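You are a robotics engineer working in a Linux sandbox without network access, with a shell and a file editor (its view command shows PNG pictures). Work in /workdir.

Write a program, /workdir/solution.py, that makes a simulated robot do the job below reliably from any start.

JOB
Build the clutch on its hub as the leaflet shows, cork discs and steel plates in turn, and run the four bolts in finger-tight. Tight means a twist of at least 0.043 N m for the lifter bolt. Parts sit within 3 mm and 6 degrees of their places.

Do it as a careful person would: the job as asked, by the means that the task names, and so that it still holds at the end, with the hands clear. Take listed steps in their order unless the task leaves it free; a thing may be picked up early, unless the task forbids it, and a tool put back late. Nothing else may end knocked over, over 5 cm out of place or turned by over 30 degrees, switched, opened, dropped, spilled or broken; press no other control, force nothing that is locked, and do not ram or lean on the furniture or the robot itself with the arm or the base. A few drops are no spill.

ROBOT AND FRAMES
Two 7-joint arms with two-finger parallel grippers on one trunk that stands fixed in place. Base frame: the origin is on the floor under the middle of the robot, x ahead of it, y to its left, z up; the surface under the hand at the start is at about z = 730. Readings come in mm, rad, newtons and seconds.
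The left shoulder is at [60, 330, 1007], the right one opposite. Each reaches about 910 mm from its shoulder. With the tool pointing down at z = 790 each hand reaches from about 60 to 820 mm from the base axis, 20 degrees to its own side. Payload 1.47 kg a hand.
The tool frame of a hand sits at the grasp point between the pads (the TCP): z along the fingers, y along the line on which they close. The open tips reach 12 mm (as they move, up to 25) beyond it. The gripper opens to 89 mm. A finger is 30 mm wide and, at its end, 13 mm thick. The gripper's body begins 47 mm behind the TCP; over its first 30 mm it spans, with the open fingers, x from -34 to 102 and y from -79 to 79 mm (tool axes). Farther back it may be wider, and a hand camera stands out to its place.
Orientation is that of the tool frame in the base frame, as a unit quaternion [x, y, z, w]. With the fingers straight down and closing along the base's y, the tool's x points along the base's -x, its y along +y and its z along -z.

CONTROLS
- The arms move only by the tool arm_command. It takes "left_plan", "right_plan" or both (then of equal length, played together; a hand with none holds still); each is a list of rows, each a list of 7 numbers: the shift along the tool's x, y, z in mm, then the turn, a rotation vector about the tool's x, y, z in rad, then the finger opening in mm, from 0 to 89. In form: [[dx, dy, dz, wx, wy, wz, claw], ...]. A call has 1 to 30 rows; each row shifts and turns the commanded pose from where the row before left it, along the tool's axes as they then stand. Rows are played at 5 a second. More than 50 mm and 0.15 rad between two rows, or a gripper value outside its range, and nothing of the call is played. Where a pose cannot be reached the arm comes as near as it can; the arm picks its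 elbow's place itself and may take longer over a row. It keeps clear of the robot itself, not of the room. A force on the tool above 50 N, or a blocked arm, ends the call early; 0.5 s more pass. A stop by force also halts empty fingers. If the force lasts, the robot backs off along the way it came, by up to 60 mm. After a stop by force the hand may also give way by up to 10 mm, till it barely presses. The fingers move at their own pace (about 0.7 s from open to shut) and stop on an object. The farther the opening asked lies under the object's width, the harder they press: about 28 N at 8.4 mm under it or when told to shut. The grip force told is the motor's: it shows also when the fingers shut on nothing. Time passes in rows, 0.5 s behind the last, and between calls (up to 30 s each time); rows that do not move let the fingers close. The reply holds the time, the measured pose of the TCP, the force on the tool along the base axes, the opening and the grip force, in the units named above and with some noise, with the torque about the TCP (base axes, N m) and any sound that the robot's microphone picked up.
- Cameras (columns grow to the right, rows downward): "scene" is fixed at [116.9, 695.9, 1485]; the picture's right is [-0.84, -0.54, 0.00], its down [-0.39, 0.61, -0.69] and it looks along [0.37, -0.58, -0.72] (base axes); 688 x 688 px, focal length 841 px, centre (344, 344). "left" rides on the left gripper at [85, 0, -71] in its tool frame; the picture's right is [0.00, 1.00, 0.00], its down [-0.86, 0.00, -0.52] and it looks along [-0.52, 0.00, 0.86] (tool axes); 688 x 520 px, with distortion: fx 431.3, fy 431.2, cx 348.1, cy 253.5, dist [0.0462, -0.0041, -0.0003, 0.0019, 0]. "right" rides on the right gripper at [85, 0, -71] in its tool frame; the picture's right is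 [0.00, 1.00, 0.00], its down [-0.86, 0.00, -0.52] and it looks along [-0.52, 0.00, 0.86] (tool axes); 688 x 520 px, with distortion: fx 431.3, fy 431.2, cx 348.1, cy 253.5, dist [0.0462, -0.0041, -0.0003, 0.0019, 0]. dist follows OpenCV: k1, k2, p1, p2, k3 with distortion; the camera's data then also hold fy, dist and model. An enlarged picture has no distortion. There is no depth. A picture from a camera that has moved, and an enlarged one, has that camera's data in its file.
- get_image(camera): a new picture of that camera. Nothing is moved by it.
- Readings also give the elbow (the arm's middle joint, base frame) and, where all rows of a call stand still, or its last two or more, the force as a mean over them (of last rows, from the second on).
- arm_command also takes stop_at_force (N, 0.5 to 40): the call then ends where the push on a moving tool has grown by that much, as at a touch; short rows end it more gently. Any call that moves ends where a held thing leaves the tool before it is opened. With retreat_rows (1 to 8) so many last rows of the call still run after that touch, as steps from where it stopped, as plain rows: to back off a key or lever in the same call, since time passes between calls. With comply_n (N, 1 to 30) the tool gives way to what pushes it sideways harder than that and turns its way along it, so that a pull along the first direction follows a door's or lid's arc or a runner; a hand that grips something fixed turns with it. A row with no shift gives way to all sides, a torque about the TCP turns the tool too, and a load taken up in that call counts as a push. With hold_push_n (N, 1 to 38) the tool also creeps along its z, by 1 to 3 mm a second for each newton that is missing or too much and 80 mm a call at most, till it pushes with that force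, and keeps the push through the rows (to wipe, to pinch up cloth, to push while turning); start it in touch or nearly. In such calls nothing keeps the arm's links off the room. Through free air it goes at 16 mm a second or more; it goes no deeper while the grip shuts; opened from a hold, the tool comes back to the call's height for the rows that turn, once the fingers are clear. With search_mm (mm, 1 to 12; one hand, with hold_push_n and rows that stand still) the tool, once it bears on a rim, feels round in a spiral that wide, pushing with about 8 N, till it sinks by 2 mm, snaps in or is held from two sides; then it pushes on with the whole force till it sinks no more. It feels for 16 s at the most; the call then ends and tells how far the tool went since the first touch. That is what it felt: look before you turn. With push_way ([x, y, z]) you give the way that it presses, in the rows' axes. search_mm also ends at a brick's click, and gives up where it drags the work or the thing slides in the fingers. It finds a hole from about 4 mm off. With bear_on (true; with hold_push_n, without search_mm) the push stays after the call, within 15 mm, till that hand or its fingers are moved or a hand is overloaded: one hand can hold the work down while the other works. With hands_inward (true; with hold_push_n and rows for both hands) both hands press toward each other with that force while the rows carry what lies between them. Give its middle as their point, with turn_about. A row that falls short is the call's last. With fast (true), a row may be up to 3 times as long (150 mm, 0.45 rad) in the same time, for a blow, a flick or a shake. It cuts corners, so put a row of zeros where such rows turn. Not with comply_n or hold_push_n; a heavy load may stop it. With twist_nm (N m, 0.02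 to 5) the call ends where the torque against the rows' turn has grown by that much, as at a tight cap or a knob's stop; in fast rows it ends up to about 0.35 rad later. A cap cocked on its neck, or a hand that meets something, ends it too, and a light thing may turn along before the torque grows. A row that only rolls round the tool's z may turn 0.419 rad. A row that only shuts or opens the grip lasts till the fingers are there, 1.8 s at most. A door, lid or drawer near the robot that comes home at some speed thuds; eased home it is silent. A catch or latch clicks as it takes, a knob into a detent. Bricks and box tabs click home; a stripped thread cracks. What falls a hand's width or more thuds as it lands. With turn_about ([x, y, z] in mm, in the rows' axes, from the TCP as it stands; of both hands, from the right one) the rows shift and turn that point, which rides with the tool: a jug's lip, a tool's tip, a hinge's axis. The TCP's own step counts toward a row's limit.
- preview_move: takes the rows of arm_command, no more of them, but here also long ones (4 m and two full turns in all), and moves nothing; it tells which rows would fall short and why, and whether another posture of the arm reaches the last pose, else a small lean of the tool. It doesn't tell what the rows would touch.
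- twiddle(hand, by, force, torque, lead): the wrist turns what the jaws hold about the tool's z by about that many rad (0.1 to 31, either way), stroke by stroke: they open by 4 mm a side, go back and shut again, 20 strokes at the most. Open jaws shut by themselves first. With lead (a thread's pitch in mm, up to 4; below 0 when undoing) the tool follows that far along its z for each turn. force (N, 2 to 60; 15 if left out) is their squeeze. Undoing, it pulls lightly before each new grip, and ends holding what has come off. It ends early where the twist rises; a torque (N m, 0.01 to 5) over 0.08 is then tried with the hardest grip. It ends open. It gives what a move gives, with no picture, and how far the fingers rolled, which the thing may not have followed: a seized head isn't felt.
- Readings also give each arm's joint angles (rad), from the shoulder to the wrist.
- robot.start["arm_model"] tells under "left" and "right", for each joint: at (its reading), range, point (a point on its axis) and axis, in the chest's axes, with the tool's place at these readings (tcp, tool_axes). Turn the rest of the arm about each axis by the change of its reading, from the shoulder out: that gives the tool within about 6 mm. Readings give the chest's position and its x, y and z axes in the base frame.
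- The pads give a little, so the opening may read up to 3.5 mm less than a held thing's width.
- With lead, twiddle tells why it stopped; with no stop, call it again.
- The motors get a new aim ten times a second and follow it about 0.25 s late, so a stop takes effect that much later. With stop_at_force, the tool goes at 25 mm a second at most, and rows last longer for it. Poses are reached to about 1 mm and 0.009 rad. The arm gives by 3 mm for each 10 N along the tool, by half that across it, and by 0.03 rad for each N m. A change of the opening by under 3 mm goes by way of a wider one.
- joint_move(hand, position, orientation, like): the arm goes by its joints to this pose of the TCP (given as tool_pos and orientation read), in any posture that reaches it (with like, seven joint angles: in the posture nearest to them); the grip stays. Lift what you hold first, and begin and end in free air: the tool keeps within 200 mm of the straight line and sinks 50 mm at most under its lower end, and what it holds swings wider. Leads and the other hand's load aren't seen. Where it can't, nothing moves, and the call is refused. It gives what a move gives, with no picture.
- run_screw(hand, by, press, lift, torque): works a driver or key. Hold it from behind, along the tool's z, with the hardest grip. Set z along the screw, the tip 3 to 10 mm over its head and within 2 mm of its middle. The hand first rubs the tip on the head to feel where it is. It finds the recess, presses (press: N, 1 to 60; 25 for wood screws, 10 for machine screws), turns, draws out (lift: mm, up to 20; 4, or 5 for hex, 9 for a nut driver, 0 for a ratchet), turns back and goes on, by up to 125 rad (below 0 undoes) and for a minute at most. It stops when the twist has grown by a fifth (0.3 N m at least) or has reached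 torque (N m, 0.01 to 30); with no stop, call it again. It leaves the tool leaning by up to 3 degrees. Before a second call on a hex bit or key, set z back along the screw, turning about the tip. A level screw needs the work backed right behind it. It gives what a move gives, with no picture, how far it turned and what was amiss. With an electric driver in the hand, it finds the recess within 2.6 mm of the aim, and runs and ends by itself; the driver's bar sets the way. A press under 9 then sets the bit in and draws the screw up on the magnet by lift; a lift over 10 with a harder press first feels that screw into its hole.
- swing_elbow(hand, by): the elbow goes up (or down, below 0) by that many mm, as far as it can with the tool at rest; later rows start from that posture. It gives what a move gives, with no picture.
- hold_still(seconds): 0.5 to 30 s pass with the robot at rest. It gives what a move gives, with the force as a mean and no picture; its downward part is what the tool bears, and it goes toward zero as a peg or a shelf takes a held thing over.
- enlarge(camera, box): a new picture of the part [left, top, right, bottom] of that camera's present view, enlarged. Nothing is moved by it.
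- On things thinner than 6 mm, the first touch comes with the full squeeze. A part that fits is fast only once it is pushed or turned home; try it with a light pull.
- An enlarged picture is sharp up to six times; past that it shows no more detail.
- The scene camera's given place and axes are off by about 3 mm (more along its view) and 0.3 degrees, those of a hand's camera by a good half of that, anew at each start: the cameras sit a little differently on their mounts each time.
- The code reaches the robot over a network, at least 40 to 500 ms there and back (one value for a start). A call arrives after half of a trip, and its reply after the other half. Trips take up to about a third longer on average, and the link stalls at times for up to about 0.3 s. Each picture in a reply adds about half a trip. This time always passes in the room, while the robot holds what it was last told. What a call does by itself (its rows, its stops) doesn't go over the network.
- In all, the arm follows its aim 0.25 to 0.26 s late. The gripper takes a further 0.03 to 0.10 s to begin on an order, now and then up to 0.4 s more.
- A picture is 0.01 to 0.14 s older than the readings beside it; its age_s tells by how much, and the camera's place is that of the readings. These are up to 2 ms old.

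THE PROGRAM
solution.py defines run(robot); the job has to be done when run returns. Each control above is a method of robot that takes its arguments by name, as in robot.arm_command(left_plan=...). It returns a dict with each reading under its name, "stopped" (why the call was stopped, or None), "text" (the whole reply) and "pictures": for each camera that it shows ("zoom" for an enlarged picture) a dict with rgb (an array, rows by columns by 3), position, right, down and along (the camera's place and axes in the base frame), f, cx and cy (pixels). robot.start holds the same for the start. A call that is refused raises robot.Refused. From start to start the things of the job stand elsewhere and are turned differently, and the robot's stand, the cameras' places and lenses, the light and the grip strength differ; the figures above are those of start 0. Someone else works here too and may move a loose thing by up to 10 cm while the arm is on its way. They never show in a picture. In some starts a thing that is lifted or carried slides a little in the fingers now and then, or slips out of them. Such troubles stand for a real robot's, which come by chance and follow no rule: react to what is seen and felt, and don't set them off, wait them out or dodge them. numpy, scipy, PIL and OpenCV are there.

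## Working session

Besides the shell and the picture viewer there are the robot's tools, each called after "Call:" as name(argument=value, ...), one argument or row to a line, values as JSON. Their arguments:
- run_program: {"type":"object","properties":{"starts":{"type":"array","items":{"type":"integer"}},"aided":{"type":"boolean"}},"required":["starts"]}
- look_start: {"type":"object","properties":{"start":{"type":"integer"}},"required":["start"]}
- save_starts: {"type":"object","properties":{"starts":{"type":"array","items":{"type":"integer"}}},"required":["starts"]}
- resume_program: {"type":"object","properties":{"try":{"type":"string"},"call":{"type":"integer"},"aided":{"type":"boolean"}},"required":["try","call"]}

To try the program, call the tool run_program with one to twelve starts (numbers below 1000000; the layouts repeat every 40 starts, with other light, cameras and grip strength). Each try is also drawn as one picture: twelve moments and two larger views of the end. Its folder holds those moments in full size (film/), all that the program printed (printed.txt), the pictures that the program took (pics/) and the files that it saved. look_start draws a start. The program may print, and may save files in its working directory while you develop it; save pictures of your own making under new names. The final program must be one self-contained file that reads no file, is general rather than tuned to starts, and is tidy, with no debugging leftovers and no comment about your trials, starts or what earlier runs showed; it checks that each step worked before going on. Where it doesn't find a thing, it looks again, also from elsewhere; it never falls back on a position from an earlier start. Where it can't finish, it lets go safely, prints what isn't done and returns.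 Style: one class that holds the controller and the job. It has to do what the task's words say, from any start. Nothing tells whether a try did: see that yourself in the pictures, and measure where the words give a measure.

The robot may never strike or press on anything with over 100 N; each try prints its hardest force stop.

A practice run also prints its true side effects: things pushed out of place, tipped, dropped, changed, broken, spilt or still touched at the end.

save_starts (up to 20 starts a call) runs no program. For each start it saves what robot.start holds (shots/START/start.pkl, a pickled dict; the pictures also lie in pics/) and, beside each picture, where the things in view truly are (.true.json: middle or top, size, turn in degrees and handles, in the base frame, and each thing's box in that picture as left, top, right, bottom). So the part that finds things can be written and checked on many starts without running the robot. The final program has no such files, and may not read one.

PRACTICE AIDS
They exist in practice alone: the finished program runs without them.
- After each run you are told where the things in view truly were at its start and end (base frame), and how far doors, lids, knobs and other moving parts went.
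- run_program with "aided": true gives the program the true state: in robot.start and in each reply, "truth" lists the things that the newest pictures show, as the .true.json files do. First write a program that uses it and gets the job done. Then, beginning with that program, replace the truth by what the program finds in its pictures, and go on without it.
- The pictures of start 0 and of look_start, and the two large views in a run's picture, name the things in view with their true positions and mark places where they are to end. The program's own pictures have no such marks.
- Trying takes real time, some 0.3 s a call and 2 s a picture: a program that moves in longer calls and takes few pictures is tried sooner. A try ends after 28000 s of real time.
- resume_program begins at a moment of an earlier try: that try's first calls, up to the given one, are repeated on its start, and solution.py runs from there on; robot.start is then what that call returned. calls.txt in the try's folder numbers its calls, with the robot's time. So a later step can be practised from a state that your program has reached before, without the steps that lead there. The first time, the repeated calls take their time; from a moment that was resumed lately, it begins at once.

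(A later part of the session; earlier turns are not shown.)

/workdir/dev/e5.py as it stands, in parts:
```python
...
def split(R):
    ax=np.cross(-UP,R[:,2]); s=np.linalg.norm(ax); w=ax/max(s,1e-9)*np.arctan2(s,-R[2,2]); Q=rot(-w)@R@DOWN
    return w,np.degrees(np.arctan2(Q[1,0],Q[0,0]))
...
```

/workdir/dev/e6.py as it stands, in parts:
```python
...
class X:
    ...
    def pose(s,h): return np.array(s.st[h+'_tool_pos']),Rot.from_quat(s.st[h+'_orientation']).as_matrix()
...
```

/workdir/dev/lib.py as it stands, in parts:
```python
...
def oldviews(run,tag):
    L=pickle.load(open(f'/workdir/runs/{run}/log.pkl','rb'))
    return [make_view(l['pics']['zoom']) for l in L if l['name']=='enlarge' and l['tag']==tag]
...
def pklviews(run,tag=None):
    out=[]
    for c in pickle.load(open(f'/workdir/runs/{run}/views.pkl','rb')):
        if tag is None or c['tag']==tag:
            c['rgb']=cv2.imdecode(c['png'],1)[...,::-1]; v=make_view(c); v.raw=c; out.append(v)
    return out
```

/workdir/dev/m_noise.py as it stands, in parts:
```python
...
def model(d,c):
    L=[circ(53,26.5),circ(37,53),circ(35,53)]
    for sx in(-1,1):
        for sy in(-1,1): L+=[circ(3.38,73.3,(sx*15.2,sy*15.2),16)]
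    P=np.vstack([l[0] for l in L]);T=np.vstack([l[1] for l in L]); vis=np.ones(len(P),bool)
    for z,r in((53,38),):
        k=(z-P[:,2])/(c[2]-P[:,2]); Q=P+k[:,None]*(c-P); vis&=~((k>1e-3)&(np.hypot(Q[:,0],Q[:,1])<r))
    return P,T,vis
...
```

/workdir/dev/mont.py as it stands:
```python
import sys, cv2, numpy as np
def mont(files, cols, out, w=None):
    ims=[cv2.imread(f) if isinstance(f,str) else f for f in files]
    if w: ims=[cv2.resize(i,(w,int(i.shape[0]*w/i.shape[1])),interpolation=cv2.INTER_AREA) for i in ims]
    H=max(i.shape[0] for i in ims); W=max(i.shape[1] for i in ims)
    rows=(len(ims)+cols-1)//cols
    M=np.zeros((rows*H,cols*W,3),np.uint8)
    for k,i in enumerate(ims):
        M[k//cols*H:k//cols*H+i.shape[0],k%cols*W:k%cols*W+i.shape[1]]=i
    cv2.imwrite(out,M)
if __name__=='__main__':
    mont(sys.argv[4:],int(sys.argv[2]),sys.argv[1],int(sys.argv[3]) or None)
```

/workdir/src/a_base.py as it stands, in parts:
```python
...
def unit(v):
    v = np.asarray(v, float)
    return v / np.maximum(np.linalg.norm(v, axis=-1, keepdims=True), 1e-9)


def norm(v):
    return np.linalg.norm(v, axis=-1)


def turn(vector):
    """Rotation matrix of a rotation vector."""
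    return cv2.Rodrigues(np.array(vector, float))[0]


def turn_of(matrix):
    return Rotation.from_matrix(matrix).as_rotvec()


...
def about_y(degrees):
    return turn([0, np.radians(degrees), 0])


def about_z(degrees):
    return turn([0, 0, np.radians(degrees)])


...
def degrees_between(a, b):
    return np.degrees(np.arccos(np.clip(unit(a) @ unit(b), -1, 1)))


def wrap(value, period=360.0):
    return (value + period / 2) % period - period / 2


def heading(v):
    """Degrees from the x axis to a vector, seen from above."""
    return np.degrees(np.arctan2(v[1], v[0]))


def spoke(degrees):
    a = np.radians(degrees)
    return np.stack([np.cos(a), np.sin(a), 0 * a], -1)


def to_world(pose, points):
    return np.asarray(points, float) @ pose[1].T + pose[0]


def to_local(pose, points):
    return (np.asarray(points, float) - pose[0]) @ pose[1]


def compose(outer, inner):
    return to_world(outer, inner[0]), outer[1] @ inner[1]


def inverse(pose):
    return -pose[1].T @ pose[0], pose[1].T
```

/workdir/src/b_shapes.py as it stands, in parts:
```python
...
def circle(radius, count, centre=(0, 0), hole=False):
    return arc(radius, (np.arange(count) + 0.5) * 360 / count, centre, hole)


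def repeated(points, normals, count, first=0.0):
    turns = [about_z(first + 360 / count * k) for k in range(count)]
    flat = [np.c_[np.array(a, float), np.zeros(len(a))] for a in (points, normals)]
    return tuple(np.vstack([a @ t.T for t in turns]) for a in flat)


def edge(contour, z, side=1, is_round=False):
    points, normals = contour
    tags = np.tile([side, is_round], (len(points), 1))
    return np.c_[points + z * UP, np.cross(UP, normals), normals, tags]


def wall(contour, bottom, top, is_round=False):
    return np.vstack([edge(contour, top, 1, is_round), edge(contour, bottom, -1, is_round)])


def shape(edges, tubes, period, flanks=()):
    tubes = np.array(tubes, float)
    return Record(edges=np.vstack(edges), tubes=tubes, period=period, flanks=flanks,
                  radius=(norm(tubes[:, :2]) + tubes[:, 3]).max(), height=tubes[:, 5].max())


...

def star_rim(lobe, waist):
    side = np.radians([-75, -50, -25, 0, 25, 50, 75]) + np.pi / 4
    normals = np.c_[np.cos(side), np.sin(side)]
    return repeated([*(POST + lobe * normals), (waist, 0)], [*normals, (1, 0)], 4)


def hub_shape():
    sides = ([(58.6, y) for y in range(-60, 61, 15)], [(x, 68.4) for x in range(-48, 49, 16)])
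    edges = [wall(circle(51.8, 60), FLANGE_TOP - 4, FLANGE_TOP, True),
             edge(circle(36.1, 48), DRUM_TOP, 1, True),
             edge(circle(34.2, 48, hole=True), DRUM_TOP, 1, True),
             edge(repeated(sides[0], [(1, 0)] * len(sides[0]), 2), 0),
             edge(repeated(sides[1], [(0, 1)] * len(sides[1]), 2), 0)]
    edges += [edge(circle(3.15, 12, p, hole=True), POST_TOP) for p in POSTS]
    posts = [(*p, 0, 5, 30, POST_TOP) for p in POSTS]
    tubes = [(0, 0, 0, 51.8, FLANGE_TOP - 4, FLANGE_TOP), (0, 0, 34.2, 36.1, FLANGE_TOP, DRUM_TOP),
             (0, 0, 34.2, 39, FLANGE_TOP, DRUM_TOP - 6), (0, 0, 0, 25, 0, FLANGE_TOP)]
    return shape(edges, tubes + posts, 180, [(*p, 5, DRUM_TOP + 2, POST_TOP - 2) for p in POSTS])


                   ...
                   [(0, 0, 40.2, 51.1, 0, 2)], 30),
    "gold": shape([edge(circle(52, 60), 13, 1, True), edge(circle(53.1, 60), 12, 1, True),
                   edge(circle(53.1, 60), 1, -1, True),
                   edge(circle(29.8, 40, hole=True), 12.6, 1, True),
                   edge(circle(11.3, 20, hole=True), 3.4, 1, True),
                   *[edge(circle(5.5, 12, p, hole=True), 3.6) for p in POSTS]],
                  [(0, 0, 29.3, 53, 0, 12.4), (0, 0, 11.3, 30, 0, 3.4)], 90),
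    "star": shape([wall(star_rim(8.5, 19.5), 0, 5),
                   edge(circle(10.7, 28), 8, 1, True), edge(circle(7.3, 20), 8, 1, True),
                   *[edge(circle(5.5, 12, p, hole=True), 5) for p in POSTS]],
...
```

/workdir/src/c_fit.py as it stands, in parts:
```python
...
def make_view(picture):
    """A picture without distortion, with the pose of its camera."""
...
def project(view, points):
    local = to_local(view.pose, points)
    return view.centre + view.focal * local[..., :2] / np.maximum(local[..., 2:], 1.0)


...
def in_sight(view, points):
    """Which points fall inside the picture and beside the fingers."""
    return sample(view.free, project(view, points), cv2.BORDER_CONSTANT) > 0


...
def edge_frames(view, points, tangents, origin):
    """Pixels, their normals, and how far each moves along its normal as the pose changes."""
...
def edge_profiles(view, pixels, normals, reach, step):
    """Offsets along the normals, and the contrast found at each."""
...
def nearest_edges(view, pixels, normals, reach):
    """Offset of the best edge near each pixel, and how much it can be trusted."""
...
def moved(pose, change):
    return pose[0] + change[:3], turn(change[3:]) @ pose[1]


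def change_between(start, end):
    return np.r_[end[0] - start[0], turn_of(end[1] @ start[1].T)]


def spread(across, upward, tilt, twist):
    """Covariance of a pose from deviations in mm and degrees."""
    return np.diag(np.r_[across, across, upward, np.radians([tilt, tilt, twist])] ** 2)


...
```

View /workdir/view/a.png

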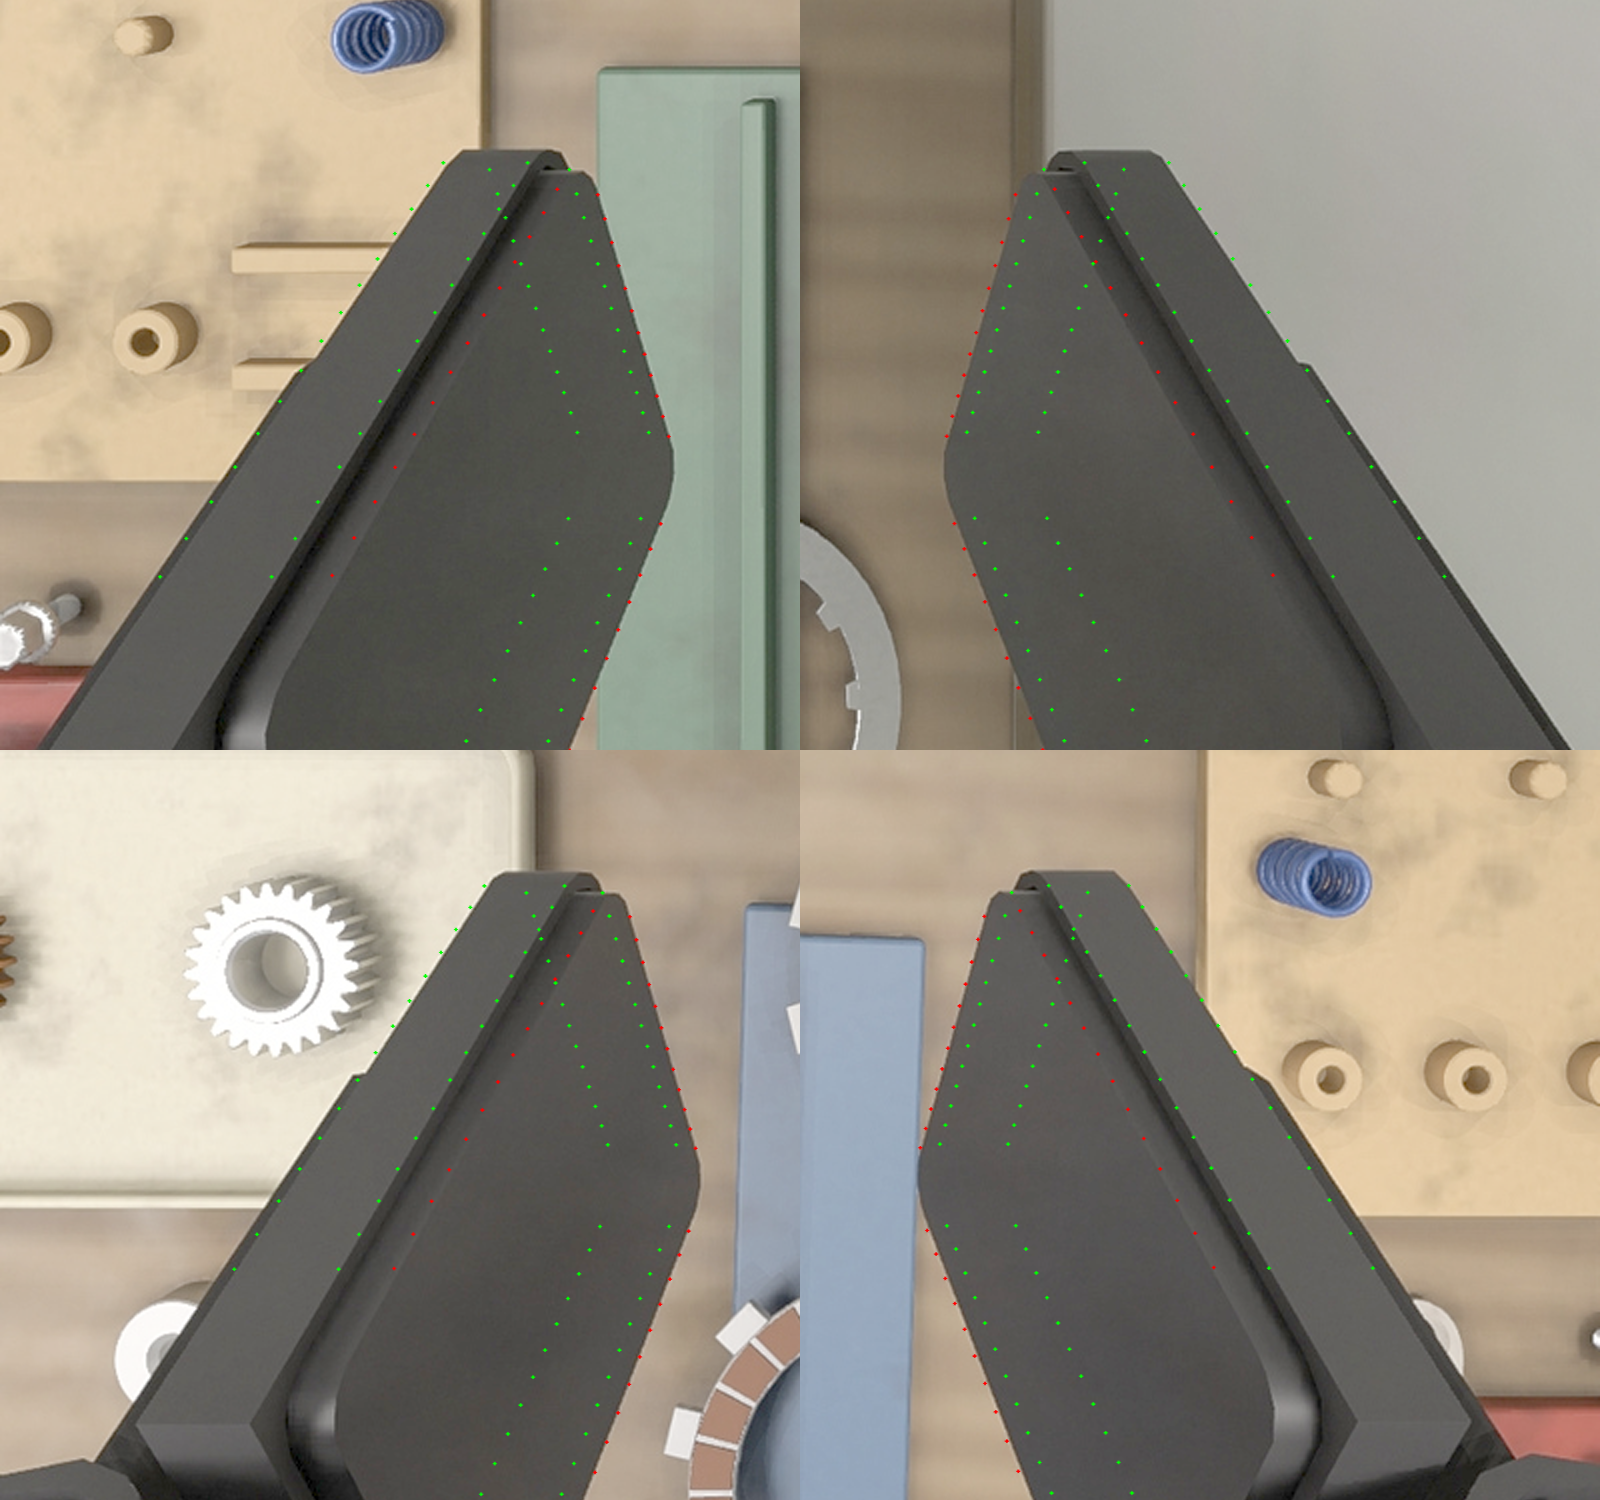

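```bash
cd /workdir && python3 - <<'E'
s=open('src/b_shapes.py').read()
s=s.replace('''edge(circle(52, 60), 13, 1, True), edge(circle(53.1, 60), 12, 1, True),
                   edge(circle(53.1, 60), 1, -1, True),''','''edge(circle(51.5, 60), 13.4, 1, True), edge(circle(52.9, 60), 12, 1, True),
                   edge(circle(52.9, 60), 1, -1, True),''').replace('edge(circle(29.8, 40, hole=True), 12.6','edge(circle(29.7, 40, hole=True), 12.6').replace('hole=True), 3.6)','hole=True), 3.4)')
s=s.replace('''wall(star_rim(8.5, 19.5), 0, 5),
                   edge(circle(10.7, 28), 8, 1, True), edge(circle(7.3, 20), 8, 1, True),''','''wall(star_rim(), 0.4, 4.7),
                   edge(circle(10.45, 28), 7.5, 1, True), edge(circle(7, 20), 7.5, 1, True),''')
a=s.index('def star_rim'); b=s.index('def hub_shape')
s=s[:a]+'''def star_rim():
    half = np.array([(20.4, 5), (22.2, 9), (23.2, 14.3), (22.5, 18.7)])
    slant = spoke(np.array([-25.0, -21, 0, 22]))[:, :2]
    return repeated([(19, 0), *half, (21.1, 21.1), *half[:, ::-1]],
                    [(1, 0), *slant, (0.707, 0.707), *slant[:, ::-1]], 4)


'''+s[b:]
open('src/b_shapes.py','w').write(s)
E
cat > src/d_hand.py <<'E'


# ------------------------------------------------------------- hand and arm

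CAMERA_WAY = unit([-0.5175, 0, 0.8557])
MOUNT = (np.array([85.0, 0, -71]), np.array([[0, 1, 0], np.cross(CAMERA_WAY, [0, 1, 0]), CAMERA_WAY]).T)
FRAME = np.array([688, 520])
LENS_FOCAL, LENS_CENTRE = 431.3, np.array([348.1, 253.5])
WIDE_OPEN = 89.0


def tip_reach(opening):
    """How far the finger tips stand beyond the tool's origin."""
    return np.sqrt(52.7 ** 2 - (opening / 2 - 9.5) ** 2) - 27.3


def hand_boxes(opening):
    """Boxes (low corner, high corner) that fill the hand, in its tool frame; fingers first."""
    half, tip = opening / 2, tip_reach(opening)
    finger = [((-16, half, tip - 41), (16, half + 7, tip)),
              ((-8, half + 7, tip - 50), (8, half + 14, tip - 8)),
              ((-16, half, -60), (16, half + 32, tip - 41)),
              ((-16, 0, -95), (16, 87, -43))]
    mirrored = [((x0, -y1, z0), (x1, -y0, z1)) for (x0, y0, z0), (x1, y1, z1) in finger]
    body = [((-38, -52, -160), (38, 52, -46)), ((30, -16, -102), (109, 16, -60)),
            ((-58, -25, -122), (-30, 25, -80)), ((-48, -48, -290), (48, 48, -160))]
    return np.array([box for pair in zip(finger, mirrored) for box in pair] + body, float)


def box_corners(box):
    return np.array([(x, y, z) for x in box[:, 0] for y in box[:, 1] for z in box[:, 2]])


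def finger_outline(opening):
    """Places and tangents of the fingers' outline as the hand camera sees it."""
    half, tip = opening / 2, tip_reach(opening)
    rows = []
    for side in (-1, 1):
        rows += [(x, side * half, tip - 1.2, 1, 0, 0) for x in np.arange(-10, 10.1, 1.5)]
        rows += [(-15, side * half, tip - z, 0, 0, 1) for z in np.arange(6, 26, 1.5)]
        rows += [(16, side * (half + 6.8), tip - z, 0, 0, 1) for z in np.arange(5, 17, 1.5)]
        rows += [(15.03, side * (half + y), tip - 1.38, 0, 1, 0) for y in np.arange(3, 6.1, 0.4)]
    rows = np.array(rows)
    return rows[:, :3], rows[:, 3:]


def mount_from_fingers(views, opening):
    """The pose of a hand camera in its tool frame that puts the fingers where these views show them."""
    points, tangents = finger_outline(opening)
    shift = np.zeros(3)
    for search in (2.5, 0.5, 0):
        found = []
        for view in views:
            view.pose = (MOUNT[0] + shift, MOUNT[1])
            seen = in_sight(view, points)
            pixels, normals, slopes = edge_frames(view, points[seen], tangents[seen], 0)
            found.append((view, pixels, normals, -slopes[:, :3]))
        slopes = np.vstack([item[3] for item in found])
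        if search:
            reach = 9 * search * norm(slopes).max() / 3
            profiles = [edge_profiles(*item[:3], reach, reach / 40) for item in found]
            offsets, worth = profiles[0][0], np.minimum(np.vstack([p[1] for p in profiles]), 1)
            trials = np.random.default_rng(0).normal(size=(20000, 3)) * search
            columns = np.rint((trials @ slopes.T - offsets[0]) / (reach / 40)).astype(int)
            scores = worth[np.arange(len(worth)), np.clip(columns, 0, len(offsets) - 1)].mean(1)
            shift = shift + trials[scores.argmax()]
        else:
            offsets, trust = np.hstack([nearest_edges(*item[:3], 4.0) for item in found])
            shift = shift + np.linalg.lstsq(slopes * trust[:, None], offsets * trust, rcond=None)[0]
    return MOUNT[0] + shift, MOUNT[1]


def arm_chain(model, angles):
    """Points and axes of the joints, and the tool's pose, for these joint angles."""
    origin, axes = model.chest, np.eye(3)
    points, ways = [], []
    for way, point, angle in zip(model.axes, model.points, angles - model.at):
        points.append(axes @ point + origin)
        ways.append(axes @ way)
        step = turn(way * angle)
        origin, axes = origin + axes @ (point - step @ point), axes @ step
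    return np.array(points), np.array(ways), compose((origin, axes), model.tool)


def arm_angles(model, pose, lean=0.0):
    """Joint angles for a tool pose with the elbow up and leaning inward by so many mm, or None."""
    wrist = pose[0] - 247 * pose[1][:, 2] - model.shoulder
    if norm(wrist) > 720:
        return None
    bearing = heading(wrist)
    inward = spoke(bearing + 90) * model.side
    angles = np.array([model.side * np.radians(bearing), 0.2, 0, 1.7, 0, 1.5, 0])
    left = arm_chain(model, angles)[2][1].T @ pose[1]
    angles[6] = model.side * np.arctan2(left[1, 0] - left[0, 1], left[0, 0] + left[1, 1])
    for leaning in (False, True) if lean else (False,):
        for _ in range(30):
            points, ways, tool = arm_chain(model, angles)
            if leaning:
                row = np.r_[np.cross(ways[:3], points[3] - points[:3]) @ inward, 0, 0, 0, 0]
                off = lean - (points[3] - model.shoulder) @ inward
            else:
                row, off = np.eye(7)[2] * 200, -200 * angles[2]
            miss = np.r_[pose[0] - tool[0], 200 * turn_of(pose[1] @ tool[1].T), off]
            if norm(miss) < 0.05:
                break
            slopes = np.vstack([np.cross(ways, tool[0] - points).T, 200 * ways.T, row])
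            step = np.linalg.solve(slopes.T @ slopes + 9 * np.eye(7), slopes.T @ miss)
            angles = angles + step * min(1, 0.4 / abs(step).max())
    angles[6] = wrap(angles[6], 2 * np.pi)
    inside = (angles > model.limits[:, 0] + 0.1) & (angles < model.limits[:, 1] - 0.1)
    return angles if norm(miss[:6]) < 0.3 and inside.all() and angles[3] > 0.6 else None


def forearm_edge(points, ways):
    """The least y of the right forearm, whose motor stands out sideways at the elbow."""
    along = unit(points[4] - points[3])
    return min((points[3] - 120 * ways[3])[1] - 32, (points[3] + 100 * along - 100 * ways[3])[1] - 45)
E
cat > dev/t7.py <<'E'
from lib import *
for s in (0,2,3,6,8,9,12,15,20,21,22,23):
    V=[v for v in pklviews(f'012_start{s}') if v.raw['tag']=='quad']; o=''
    for h,ii in (('right',(2,6,10,14)),('left',(18,22,26,30))):
        t=time.time(); M=np.array([(mount_from_fingers(V[i:i+2],88.9)[0]-MOUNT[0])@MOUNT[1] for i in ii]); o+=f' {h} {np.median(M,0)} sd {M.std(0)} {V[ii[0]].raw["opening"]}'
    print(s,o,round(time.time()-t,2))
E
cd dev; python3 t7.py
```

```text
0  right [0.59 0.6  4.92] sd [0.01 0.01 0.03] 88.7 left [0.61 1.6  0.01] sd [0.01 0.01 0.02] 89.0 0.39
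2  right [-0.4  -0.37  1.39] sd [0.02 0.02 0.02] 89.0 left [ 1.33  0.24 -4.59] sd [0.01 0.01 0.05] 88.7 0.32
3  right [0.72 0.02 2.13] sd [0.01 0.02 0.02] 88.6 left [-2.33  1.29 -1.54] sd [0.02 0.01 0.04] 88.6 0.33
6  right [-0.63 -1.27 -2.02] sd [0.02 0.06 0.04] 88.7 left [ 0.18 -1.71  1.78] sd [0.01 0.01 0.03] 88.7 0.35
8  right [-1.95  1.7   0.43] sd [0.02 0.02 0.01] 88.7 left [ 0.14 -0.23 -1.47] sd [0.02 0.01 0.05] 88.9 0.32
9  right [1.05 0.02 1.4 ] sd [0.02 0.02 0.04] 88.7 left [-0.29 -0.02 -0.02] sd [0.01 0.   0.06] 88.7 0.32
12  right [ 0.16 -1.09 -0.58] sd [0.01 0.02 0.03] 88.8 left [-0.94  1.23  2.47] sd [0.01 0.02 0.03] 88.8 0.35
15  right [-1.02 -0.16  1.28] sd [0.01 0.02 0.04] 88.8 left [ 0.71  0.54 -0.72] sd [0.02 0.02 0.04] 88.7 0.33
20  right [-1.63 -1.63 -0.21] sd [0.01 0.02 0.02] 88.8 left [1.24 0.19 0.17] sd [0.01 0.01 0.03] 88.9 0.33
21  right [ 0.44 -0.32  2.84] sd [0.02 0.04 0.02] 88.7 left [1.74 0.66 2.1 ] sd [0.   0.01 0.03] 89.0 0.36
22  right [0.57 0.74 1.24] sd [0.02 0.02 0.04] 89.1 left [ 1.29 -1.59  5.8 ] sd [0.   0.01 0.04] 88.9 0.35
23  right [-0.25 -1.04  4.4 ] sd [0.02 0.02 0.02] 88.9 left [-1.6  -0.83  2.9 ] sd [0.01 0.01 0.05] 88.7 0.36
```

```bash
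cd /workdir && cat > src/m_core.py <<'E'


# ------------------------------------------------------------------ the job

class Clutch:
    """Drives the robot and builds the clutch."""

    def __init__(self, robot):
        self.robot = robot
        self.state = dict(robot.start)
        self.arms = {hand: self.read_arm(hand) for hand in HANDS}
        self.aim = {hand: self.measured(hand) for hand in HANDS}
        self.claw = {hand: float(np.clip(self.opening(hand), 0, WIDE_OPEN)) for hand in HANDS}
        self.mount = {hand: MOUNT for hand in HANDS}
        self.bench_edge = -487.0
        self.hub = None

    # -------------------------------------------------------------- readings

    def read_arm(self, hand):
        model = self.state["arm_model"][hand]
        chest, points = np.array(self.state["chest position"], float), np.array(model["point"], float)
        return Record(chest=chest, points=points, axes=unit(model["axis"]), at=np.array(model["at"]),
                      limits=np.array(model["range"]), shoulder=chest + points[0],
                      tool=(np.array(model["tcp"]), np.array(model["tool_axes"]).T),
                      side=1 if hand == "right" else -1)

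    def call(self, control, **arguments):
        reply = getattr(self.robot, control)(**arguments)
        self.state.update(reply)
        return reply

    def measured(self, hand):
        return (np.array(self.state[hand + "_tool_pos"], float),
                Rotation.from_quat(self.state[hand + "_orientation"]).as_matrix())

    def opening(self, hand):
        return self.state[hand + "_opening"]

    def tool(self, hand):
        """Best guess of the tool's pose: the reading and the aim each err by about as much."""
        change = change_between(self.aim[hand], self.measured(hand))
        return moved(self.aim[hand], change * (0.55 if norm(change[:3]) < 3 else 1))

    # ---------------------------------------------------------------- motion

    def play(self, hand, rows, **options):
        """Plays rows; tells whether they ran to their end."""
        rows = [[float(value) for value in row] for row in rows]
        reply = self.call("arm_command", **{hand + "_plan": rows}, **options)
        for row in rows:
            self.aim[hand] = compose(self.aim[hand], (row[:3], turn(row[3:6])))
        gave_way = "hold_push_n" in options or "comply_n" in options
        if reply["stopped"] or gave_way or norm(self.aim[hand][0] - self.measured(hand)[0]) > 8:
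            self.aim[hand] = self.measured(hand)
        return not reply["stopped"]

    def slide(self, hand, pose, step=20.0, **options):
        """Moves the tool along a straight line, so many mm a row."""
        start = self.aim[hand]
        change = change_between(start, pose)
        count = int(max(1, np.ceil(norm(change[:3]) / step), np.ceil(norm(change[3:]) / 0.12)))
        poses = [moved(start, change * k / count) for k in range(count + 1)]
        steps = [compose(inverse(a), b) for a, b in zip(poses, poses[1:])]
        rows = [[*shift, *turn_of(axes), self.claw[hand]] for shift, axes in steps]
        return all(self.play(hand, rows[k:k + 30], **options) for k in range(0, count, 30))

    def shift(self, hand, offset, step=20.0, **options):
        return self.slide(hand, (self.aim[hand][0] + offset, self.aim[hand][1]), step, **options)

    def set_claw(self, hand, opening, rows=1):
        self.claw[hand] = float(np.clip(opening, 0, WIDE_OPEN))
        self.play(hand, [[0, 0, 0, 0, 0, 0, self.claw[hand]]] * rows)

    def posture(self, hand, pose):
        """Joint angles that reach a pose and keep the arm off the wall, or None."""
        for lean in (0, 25, 50, 80):
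            angles = arm_angles(self.arms[hand], pose, lean)
            if angles is None or hand == "left":
                return angles
            if forearm_edge(*arm_chain(self.arms[hand], angles)[:2]) > self.bench_edge:
                return angles
        return None

    def swing_to(self, hand, pose, angles):
        """One move by the joints; tells whether it got there."""
        try:
            reply = self.call("joint_move", hand=hand, position=pose[0].tolist(), like=angles.tolist(),
                              orientation=Rotation.from_matrix(pose[1]).as_quat().tolist())
        except self.robot.Refused:
            return False
        arrived = not reply["stopped"] and norm(self.measured(hand)[0] - pose[0]) < 6
        self.aim[hand] = pose if arrived else self.measured(hand)
        return arrived

    # -------------------------------------------------------------- pictures

    def picture(self, hand, box=(0, 0, *FRAME)):
        reply = self.call("enlarge", camera=hand, box=[int(side) for side in box])
        view = make_view(reply["pictures"]["zoom"])
        view.hand, view.tool = hand, self.tool(hand)
        view.pose = compose(view.tool, self.mount[hand])
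        return view

    def look(self, hand, points=None, margin=8.0):
        """A picture, enlarged to these points and a margin in mm, with the fingers masked out."""
        box = (0, 0, *FRAME)
        if points is not None:
            local = to_local(compose(self.tool(hand), self.mount[hand]), np.atleast_2d(points))
            depth = np.maximum(local[:, 2:], 30)
            pixels, pad = LENS_CENTRE + LENS_FOCAL * local[:, :2] / depth, LENS_FOCAL * margin / depth
            low, high = (np.clip(corner, 0, FRAME) for corner in ((pixels - pad).min(0), (pixels + pad).max(0)))
            size = FRAME * min(1, max(*((high - low) / FRAME), 0.17))
            corner = np.clip((low + high - size) / 2, 0, FRAME - size)
            box = (*corner, *(corner + size))
        view = self.picture(hand, box)
        for block in hand_boxes(min(self.opening(hand), WIDE_OPEN))[:6]:
            corners = project(view, to_world(view.tool, box_corners(block + [[-0.5], [0.5]])))
            cv2.fillConvexPoly(view.free, cv2.convexHull(np.rint(corners).astype(np.int32)), 0)
        return view

    def calibrate(self, hand):
        """Finds where the camera really sits on its hand, from the open fingers in its picture."""
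        views = [self.picture(hand, (left, 248, left + 360, 520)) for left in (0, 328)]
        self.mount[hand] = mount_from_fingers(views, WIDE_OPEN - 0.1)
E
cat > dev/hooks.py <<'E'


# ---- development hooks (not part of the final program)
import pickle as _pk, os as _os, time as _time
np.set_printoptions(precision=2, suppress=True, linewidth=200)
_LOG = open('log.txt', 'a', buffering=1) if _os.path.basename(_os.getcwd()) not in ('dev', 'workdir') else None
_N = [0, 0]
def log(*a):
    print('[%d/%d]' % tuple(_N), *a, file=_LOG)
def desc(t): return '%s %s tilt %.1f yaw %.1f sc %.2f' % (t.kind, t.pose[0], degrees_between(t.pose[1][:, 2], UP), heading(t.pose[1][:, 0]), t.score)
def _hook():
    call, picture, init = Clutch.call, Clutch.picture, Clutch.__init__
    def call2(self, control, **k):
        _N[0] += 1
        r = call(self, control, **k)
        if r.get('stopped'): log(control, 'STOP', r['stopped'])
        if control == 'twiddle' or 'search_mm' in k: log(r['text'][:420].replace('\n', ' | '))
        return r
    def picture2(self, hand, box=(0, 0, *FRAME)):
        v = picture(self, hand, box); _N[1] += 1
        d = dict(png=cv2.imencode('.jpg', v.rgb[..., ::-1], [1, 97, cv2.IMWRITE_JPEG_SAMPLING_FACTOR, cv2.IMWRITE_JPEG_SAMPLING_FACTOR_444])[1], pose=v.pose, tool=v.tool, focal=v.focal, centre=v.centre, hand=hand, opening=self.opening(hand), n=tuple(_N), aim=self.aim[hand], measured=self.measured(hand), q=self.state[hand + '_joint angles'], truth=self.state.get('truth'))
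        with open('views.pk', 'ab') as f: _pk.dump(d, f)
        return v
    def init2(self, robot):
        if 'arm_model' not in robot.start: robot.start['arm_model'] = _pk.load(open('/workdir/runs/007_start0/arm.pkl', 'rb'))
        init(self, robot)
    Clutch.call, Clutch.picture, Clutch.__init__ = call2, picture2, init2
_hook()
E
cat > dev/build.py <<'E'
import glob,sys,re
src=''.join(open(f).read() for f in sorted(glob.glob('/workdir/src/*.py')))
if sys.argv[1:]==['final']:
    src=''.join(l for l in src.splitlines(True) if not l.rstrip().endswith('#D'))
else:
    src+=open('/workdir/dev/hooks.py').read()
    for a in sys.argv[1:]: src+='\n\n'+open(f'/workdir/dev/{a}.py').read()
open('/workdir/solution.py','w').write(src); compile(src,'solution.py','exec'); print(len(src.splitlines()),'lines')
E
cat >> dev/lib.py <<'E'
def runviews(run,idx=None):
    out={}; f=open(glob.glob(f'/workdir/runs/{run}*/views.pk')[0] if not os.path.exists(f'/workdir/runs/{run}') else f'/workdir/runs/{run}/views.pk','rb')
    while 1:
        try: d=pickle.load(f)
        except EOFError: break
        if idx is not None and d['n'][1] not in idx: continue
        rgb=np.ascontiguousarray(cv2.imdecode(d.pop('png'),1)[...,::-1]); v=Record(rgb=rgb,blurred={},free=np.ones(rgb.shape[:2],np.uint8),**d)
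        for block in hand_boxes(min(v.opening,89))[:6]:
            c=project(v,to_world(v.tool,box_corners(block+[[-.5],[.5]]))); cv2.fillConvexPoly(v.free,cv2.convexHull(np.rint(c).astype(np.int32)),0)
        out[d['n'][1]]=v
    return out
def show(run,idx,cols=4,w=480,out='/workdir/view/a.png'):
    V=runviews(run,idx); ims=[]
    for i,v in V.items():
        im=v.rgb[...,::-1].copy(); cv2.putText(im,'%d (%d)'%(i,v.n[0]),(8,30),0,1,(0,255,255),2); ims.append(im)
    mont(ims,cols,out,w)
def log(*a): print(*a)
E
cat > dev/show.py <<'E'
from lib import *
idx=None if sys.argv[2]=='all' else [k for p in sys.argv[2].split(',') for k in (range(int(p.split('-')[0]),int(p.split('-')[1])+1) if '-' in p else [int(p)])]
show(sys.argv[1],idx,int(sys.argv[3]) if len(sys.argv)>3 else 4,int(sys.argv[4]) if len(sys.argv)>4 else 450)
E
cat > dev/x1.py <<'E'
def jm(c,h,pose):
    q=c.posture(h,pose); assert q is not None,pose
    assert c.swing_to(h,pose,q)
def viewpose(t,yaw,tilt,d):
    R=about_z(yaw)@about_y(tilt)@FINGERS_DOWN; return np.array(t)-R@(MOUNT[0]+d*CAMERA_WAY),R
def rim(t,r=58): return to_world(t.pose,spoke(np.arange(0,360,30.))*r)
def hubpts(c): return np.vstack([rim(c.hub,55)+UP*20,rim(c.hub,40)+UP*72])
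PARK={'left':(np.array([430,330,960.]),about_z(180)@FINGERS_DOWN),'right':(np.array([430,-320,960.]),about_z(180)@FINGERS_DOWN)}
def setup(c):
    for h in HANDS: jm(c,h,PARK[h]); c.calibrate(h)
    jm(c,'left',viewpose([430,-26,770],160,15,230))
    c.hub=Record(kind='hub',pose=(np.array([430,-26,738.]),np.eye(3)))
    c.hub=fit(c.look('left',hubpts(c)),'hub',c.hub.pose,spread(2,2,.3,1)); log(desc(c.hub))
    c.hub.pose=(c.hub.pose[0],about_z(heading(c.hub.pose[1][:,0])))
def rho(c,h,pose):
    q=c.posture(h,pose); return 999 if q is None else abs(np.degrees(q[6]))
def pickring(c,h,kind,p,away=None):
    mid,width={'cork':(47.05,19.9),'steel':(44.2,13.8),'gold':(39,28)}[kind]
    jm(c,h,viewpose(p,180,20,210)); t=Record(kind=kind,pose=(np.array(p,float),np.eye(3)))
    t=fit(c.look(h,rim(t)),kind,t.pose,spread(2,3,6,3),any_twist=True); log(desc(t))
    def grasp(t,k,s,depth):
        u=t.pose[1]@spoke(float(k)); z=-t.pose[1][:,2]; R=np.array([np.cross(s*u,z),s*u,z]).T
        return t.pose[0]+mid*u+z*(depth-tip_reach(width)),R
    depth={'gold':-7.5}.get(kind,.5)
    C=[(k,s) for k in range(0,360,SHAPES[kind].period) for s in(1,-1)]
    def cost(ks):
        g=grasp(t,*ks,depth); return rho(c,h,g)/60-g[0][2]+(0 if away is None else -10*(unit(g[0]-t.pose[0])@away))
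    k,s=min(C,key=cost); g=grasp(t,k,s,depth); c.set_claw(h,width+12)
    jm(c,h,(g[0]-g[1][:,2]*22,g[1]))
    t=fit(c.look(h,rim(t)),kind,t.pose,spread(1.5,1.5,1,1)); log(desc(t),k,s); g=grasp(t,k,s,depth)
    c.slide(h,(g[0]-g[1][:,2]*5,g[1])); c.slide(h,g,1.5,stop_at_force=3); log('depth',to_local(g,c.measured(h)[0]))
    c.set_claw(h,0); log('opening',c.opening(h),c.state[h+'_finger_force'],c.state[h+'_force'])
    held=compose(inverse(g),t.pose); c.shift(h,UP*30,6); log('opening',c.opening(h),c.state[h+'_force'])
    t.pose=compose(c.tool(h),held); v=c.look(h,rim(t)); t=fit(v,kind,t.pose,spread(1.5,1.5,2,2)); h2=compose(inverse(v.tool),t.pose); log('held',held[0],h2[0],np.degrees(change_between(held,h2)[3:]),t.score)
    c.shift(h,UP*(850-c.aim[h][0][2]))
    return (h2[0],h2[1]@about_z(k)),width
def placering(c,h,kind,held,width,tilt=0,err=(0,0),gap=.8):
    def target(hub,a,up):
        P=(to_world(hub,[0,0,DRUM_TOP])+np.r_[err,0],hub[1]@about_z(a)); G=compose(P,(np.array([34.,0,0]),about_y(-tilt))); G=compose(G,(np.array([-34.,0,0]),np.eye(3))); T=compose(G,inverse(held))
        tipz=to_world(T,[0,0,tip_reach(width)])[2]
        return T[0]+UP*(up+max(0,P[0][2]-tipz)),T[1]
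    a=min((0,90,180,270),key=lambda a:rho(c,h,target(c.hub.pose,a,0)))
    jm(c,h,target(c.hub.pose,a,45)); hub=c.hub.pose
    for up in (9,gap,None):
        if up==9: c.slide(h,target(hub,a,up),10); continue
        t=Record(kind=kind,pose=compose(c.tool(h),held)); v=c.look(h,np.vstack([rim(t),hubpts(c)]),2); t=fit(v,kind,t.pose,spread(.7,.7,1,1)); held=compose(inverse(v.tool),t.pose)
        H=fit(v,'hub',c.hub.pose,spread(1,1,.2,.2),[t]); hub=H.pose; rel=compose(inverse(hub),t.pose); log('rel',rel[0]-UP*DRUM_TOP,np.degrees(turn_of(about_z(-a)@rel[1])),'hub',hub[0],'sc %.2f %.2f'%(t.score,H.score),'held',held[0])
        if up is not None: c.slide(h,target(hub,a,up),2,stop_at_force=3)
    c.set_claw(h,width+9,2); c.shift(h,UP*45,10)
    v=c.look(h,hubpts(c))
    t=max((fit(v,kind,(to_world(c.hub.pose,[0,0,z]),c.hub.pose[1]),spread(1,3,4,2)) for z in(28,36,44,52)),key=lambda t:t.score); log('result',desc(t),to_local(c.hub.pose,t.pose[0]))
def run(robot):
    c=Clutch(robot); setup(c)
    for h,kind,p,tilt,away in (('left','cork',[396,196,743],0,None),('right','steel',[563,-309,740],0,None),('left','cork',[503,240,743],3,None),('right','steel',[481,-411,740],3,np.array([0,1,0])),('left','cork',[597,355,740],3,None),('right','steel',[370,-107,737],0,np.array([0,-1,0])),('left','cork',[474,383,743],0,None)):
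        o='left' if h=='right' else 'right'; jm(c,o,PARK[o])
        held,w=pickring(c,h,kind,p,away); placering(c,h,kind,held,w,tilt)
E
python3 dev/build.py x1
```

```text
733 lines
```

Call:
run_program(
  starts=[0],
)

```text
start 0: the program ran to its end; ended at 167 s after 148 calls; force stops 0; side effects: none; picture: runs/014_start0/film.png
truly, at the start (base frame, mm): cork clutch disc middle [474.0, 383.0, 744.0], turned 106.0 degrees; steel clutch plate middle [481.0, -411.0, 741.0], turned -176.0 degrees; cork clutch disc middle [396.0, 196.0, 744.0], turned 178.0 degrees; steel clutch plate middle [370.0, -107.0, 738.0], turned -40.0 degrees; cork clutch disc middle [597.0, 355.0, 741.0], turned -44.0 degrees; steel clutch plate middle [563.0, -309.0, 741.0], turned -100.0 degrees; cork clutch disc middle [503.0, 240.0, 744.0], turned -172.0 degrees; gold pressure plate middle [418.0, -262.0, 749.0], turned 74.0 degrees; blue coil spring middle [515.0, -84.0, 741.0], turned -16.0 degrees; blue coil spring middle [641.0, -110.0, 747.0], turned 123.0 degrees; blue coil spring middle [672.0, 117.0, 741.0], turned -106.0 degrees; blue coil spring middle [618.0, 57.0, 747.0], turned -165.0 degrees; star plate middle [493.0, 38.0, 743.0], turned 93.0 degrees; lifter bolt middle [718.0, -96.0, 741.0], turned 109.0 degrees; lifter bolt middle [332.0, 49.0, 741.0], turned 38.0 degrees; lifter bolt middle [709.0, -281.0, 741.0], turned 83.0 degrees
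truly, at the end (base frame, mm): cork clutch disc middle [430.0, -25.0, 775.0], turned 90.0 degrees; steel clutch plate middle [480.0, -406.0, 742.0], turned -179.0 degrees; cork clutch disc middle [430.0, -24.0, 766.0], turned -150.0 degrees; steel clutch plate middle [370.0, -107.0, 738.0], turned -40.0 degrees; cork clutch disc middle [430.0, -26.0, 772.0], turned -120.0 degrees; steel clutch plate middle [562.0, -310.0, 741.0], turned -99.0 degrees; cork clutch disc middle [430.0, -24.0, 769.0], turned -150.0 degrees; gold pressure plate middle [418.0, -262.0, 749.0], turned 74.0 degrees; blue coil spring middle [515.0, -84.0, 741.0], turned -16.0 degrees; blue coil spring middle [641.0, -110.0, 747.0], turned 123.0 degrees; blue coil spring middle [672.0, 117.0, 741.0], turned -106.0 degrees; blue coil spring middle [618.0, 57.0, 747.0], turned -165.0 degrees; star plate middle [493.0, 38.0, 743.0], turned 93.0 degrees; lifter bolt middle [718.0, -96.0, 741.0], turned 109.0 degrees; lifter bolt middle [332.0, 49.0, 741.0], turned 38.0 degrees; lifter bolt middle [709.0, -281.0, 741.0], turned 83.0 degrees
```

```bash
cd /workdir; cat runs/014_start0/log.txt | cut -c1-200; cd dev; python3 show.py 014 6-21
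```

```text
[8/5] hub [430.5  -24.98 739.65] tilt 0.3 yaw 0.1 sc 0.80
[11/6] cork [396.3  195.19 743.44] tilt 0.3 yaw -2.2 sc 0.81
[14/7] cork [396.47 195.68 742.54] tilt 0.4 yaw -2.2 sc 0.76 60 -1
[16/7] depth [-0.62  0.31 -0.01]
[17/7] opening 19.5 27.8 [-0.5, 0.5, -0.6]
[18/7] opening 19.5 [0.5, -0.1, 0.1]
[19/8] held [-0.   47.05 24.9 ] [-0.28 47.38 25.18] [ 0.23 -0.08  0.02] 0.7436227800254879
[23/9] rel [ 1.29  0.04 10.97] [ 0.    0.17 -0.02] hub [429.92 -24.47 738.92] sc 0.75 0.60 held [-0.29 47.44 25.25]
[25/10] rel [-0.07  0.05  0.85] [-0.04  0.18 -0.04] hub [430.24 -25.05 738.99] sc 0.74 0.61 held [-0.21 47.35 25.11]
[28/11] result cork [429.85 -24.29 765.73] tilt 0.1 yaw -0.1 sc 0.46 [-0.65  0.68 26.08]
[31/12] steel [ 562.55 -308.72  739.52] tilt 6.2 yaw -10.1 sc 0.84
[34/13] steel [ 562.56 -308.53  739.53] tilt 6.2 yaw -10.3 sc 0.80 270 1
[36/13] arm_command STOP stopped in row 4 (right hand): the force on the tool changed by as much as was asked; the commanded pose now lies on the row's line, as far along as the tool got
[36/13] depth [ 0.5  -1.   -1.53]
[37/13] opening 0.1 21.1 [0.5, 0.1, 0.8]
[38/13] opening 0.1 [-0.5, 0.0, -0.1]
[39/14] held [ -0.   -44.2   24.84] [ -0.33 -43.19  26.21] [-2.18  3.31  0.06] 0.15971886706165433
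[43/15] rel [1.23 1.42 7.94] [-0.42 -0.23 -0.27] hub [429.87 -25.05 739.81] sc 0.20 0.62 held [  1.03 -43.33  27.04]
[45/16] rel [0.33 2.04 1.17] [-0.03 -0.46  0.03] hub [429.33 -25.36 739.25] sc 0.22 0.60 held [  1.28 -43.77  26.95]
[48/17] result steel [429.53 -24.56 769.31] tilt 4.1 yaw -0.1 sc 0.41 [-0.98  0.42 29.67]
[51/18] cork [503.4  240.58 742.46] tilt 0.6 yaw 7.9 sc 0.83
[54/19] cork [504.   239.53 743.74] tilt 0.5 yaw 7.7 sc 0.77 60 -1
[56/19] depth [ 1.46 -0.44  0.49]
[57/19] opening 19.7 28.2 [0.0, 0.0, 0.4]
[58/19] opening 19.7 [-0.9, 0.5, -0.3]
[59/20] held [ 0.   47.05 24.9 ] [-0.24 47.52 25.13] [ 0.01 -0.2  -0.19] 0.7554443536575174
[63/21] rel [0.83 0.65 7.62] [-0.05 -3.16 -0.15] hub [430.51 -25.5  738.73] sc 0.75 0.55 held [-0.12 47.36 24.86]
[65/22] rel [-0.24 -0.56 -1.42] [-0.05 -3.14 -0.02] hub [430.37 -24.87 739.07] sc 0.73 0.58 held [-0.12 47.37 24.84]
[68/23] result cork [430.97 -23.7  768.24] tilt 0.7 yaw -0.2 sc 0.47 [ 0.47  1.28 28.59]
[71/24] steel [ 480.22 -411.39  739.29] tilt 11.3 yaw 4.2 sc 0.81
[74/25] steel [ 480.32 -411.88  739.74] tilt 11.7 yaw 4.1 sc 0.73 90 -1
[76/25] depth [-1.13  0.35  0.32]
[77/25] opening 0.0 22.0 [0.1, 0.1, -0.3]
[78/25] arm_command STOP stopped in row 3 (right hand): the held thing left the tool; the commanded pose is now the measured one
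[78/25] opening 0.0 [-0.2, 1.6, 0.4]
[79/26] held [ 0.   44.2  24.84] [ 0.88 39.49 25.4 ] [-2.31 -2.24 -0.48] 0.25406418496609323
[83/27] rel [0.88 0.78 7.76] [ 0.51 -2.29  0.34] hub [429.54 -25.01 739.46] sc 0.20 0.63 held [ 0.16 39.63 24.7 ]
[85/28] rel [-1.99 -0.25 -1.23] [-1.57 -4.71 -0.23] hub [429.82 -24.35 739.34] sc 0.25 0.66 held [-1.12 39.51 24.91]
[88/29] result steel [429.19 -24.67 767.33] tilt 3.0 yaw 1.8 sc 0.43 [-1.31  0.31 27.69]
[91/30] cork [596.48 356.18 739.22] tilt 8.9 yaw -13.5 sc 0.86
[94/31] cork [596.19 355.55 738.88] tilt 9.5 yaw -13.6 sc 0.75 180 -1
[96/31] depth [ 0.52 -1.09  0.4 ]
[97/31] opening 19.5 28.4 [0.4, 0.0, 0.5]
[98/31] opening 19.5 [0.2, 0.3, -0.9]
[99/32] held [ 0.   47.05 24.9 ] [-0.25 47.55 24.63] [-0.45 -0.08 -0.05] 0.7201466168019794
[103/33] rel [ 0.4  -0.25  7.54] [ 0.02 -3.17  0.04] hub [430.19 -24.71 739.38] sc 0.76 0.56 held [-0.17 47.41 24.42]
[104/33] arm_command STOP stopped in row 5 (left hand): the force on the tool changed by as much as was asked; the commanded pose now lies on the row's line, as far along as the tool got
[105/34] rel [ 0.82  1.03 -0.85] [ 0.   -3.26  0.01] hub [429.82 -25.   739.89] sc 0.73 0.57 held [-0.1  47.33 24.27]
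[108/35] result cork [429.98 -24.77 771.33] tilt 1.0 yaw -0.4 sc 0.50 [-0.52  0.21 31.68]
[111/36] steel [ 370.28 -106.8   735.51] tilt 1.7 yaw -9.9 sc 0.83
[114/37] steel [ 369.34 -107.    736.97] tilt 1.9 yaw -9.7 sc 0.80 300 1
[116/37] arm_command STOP stopped in row 4 (right hand): the force on the tool changed by as much as was asked; the commanded pose now lies on the row's line, as far along as the tool got
[116/37] depth [ 0.3  -0.96  0.66]
[117/37] opening 0.0 22.6 [0.5, 0.1, 1.0]
[118/37] opening 0.0 [0.2, 0.3, -0.4]
[119/38] held [ -0.   -44.2   24.84] [  1.75 -43.62  26.66] [-2.2   1.65  0.1 ] 0.1277655716180984
[123/39] rel [ 0.61 -1.24 10.35] [-0.44 -0.08 -0.3 ] hub [429.33 -24.56 739.15] sc 0.22 0.60 held [  1.25 -43.14  26.5 ]
[125/40] rel [-1.66 -0.93  1.89] [ 0.48  0.23 -0.16] hub [429.3  -24.67 739.4 ] sc 0.18 0.60 held [  0.32 -43.07  26.1 ]
[128/41] result steel [429.56 -25.89 770.28] tilt 0.1 yaw -2.6 sc 0.47 [-0.94 -0.91 30.63]
[131/42] cork [474.67 383.05 743.35] tilt 0.6 yaw -14.2 sc 0.82
[134/43] cork [474.41 382.66 743.11] tilt 0.3 yaw -14.5 sc 0.75 120 -1
[136/43] depth [-0.67  0.56  0.28]
[137/43] opening 19.6 27.7 [-0.3, 0.4, -0.2]
[138/43] opening 19.6 [-0.1, -0.2, 0.2]
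[139/44] held [ 0.   47.05 24.9 ] [-0.27 47.51 25.45] [ 0.01  0.03 -0.31] 0.7535565491483706
[143/45] rel [ 1.29 -0.59  8.67] [-0.02 -0.08  0.07] hub [429.77 -24.52 739.97] sc 0.75 0.55 held [-0.2  47.43 25.23]
[145/46] rel [-0.25 -0.21  2.26] [-0.11  0.   -0.01] hub [429.81 -24.97 739.09] sc 0.75 0.56 held [-0.15 47.29 25.11]
[148/47] result cork [430.75 -24.11 775.2 ] tilt 1.1 yaw -0.1 sc 0.53 [ 0.24  0.87 35.55]
```

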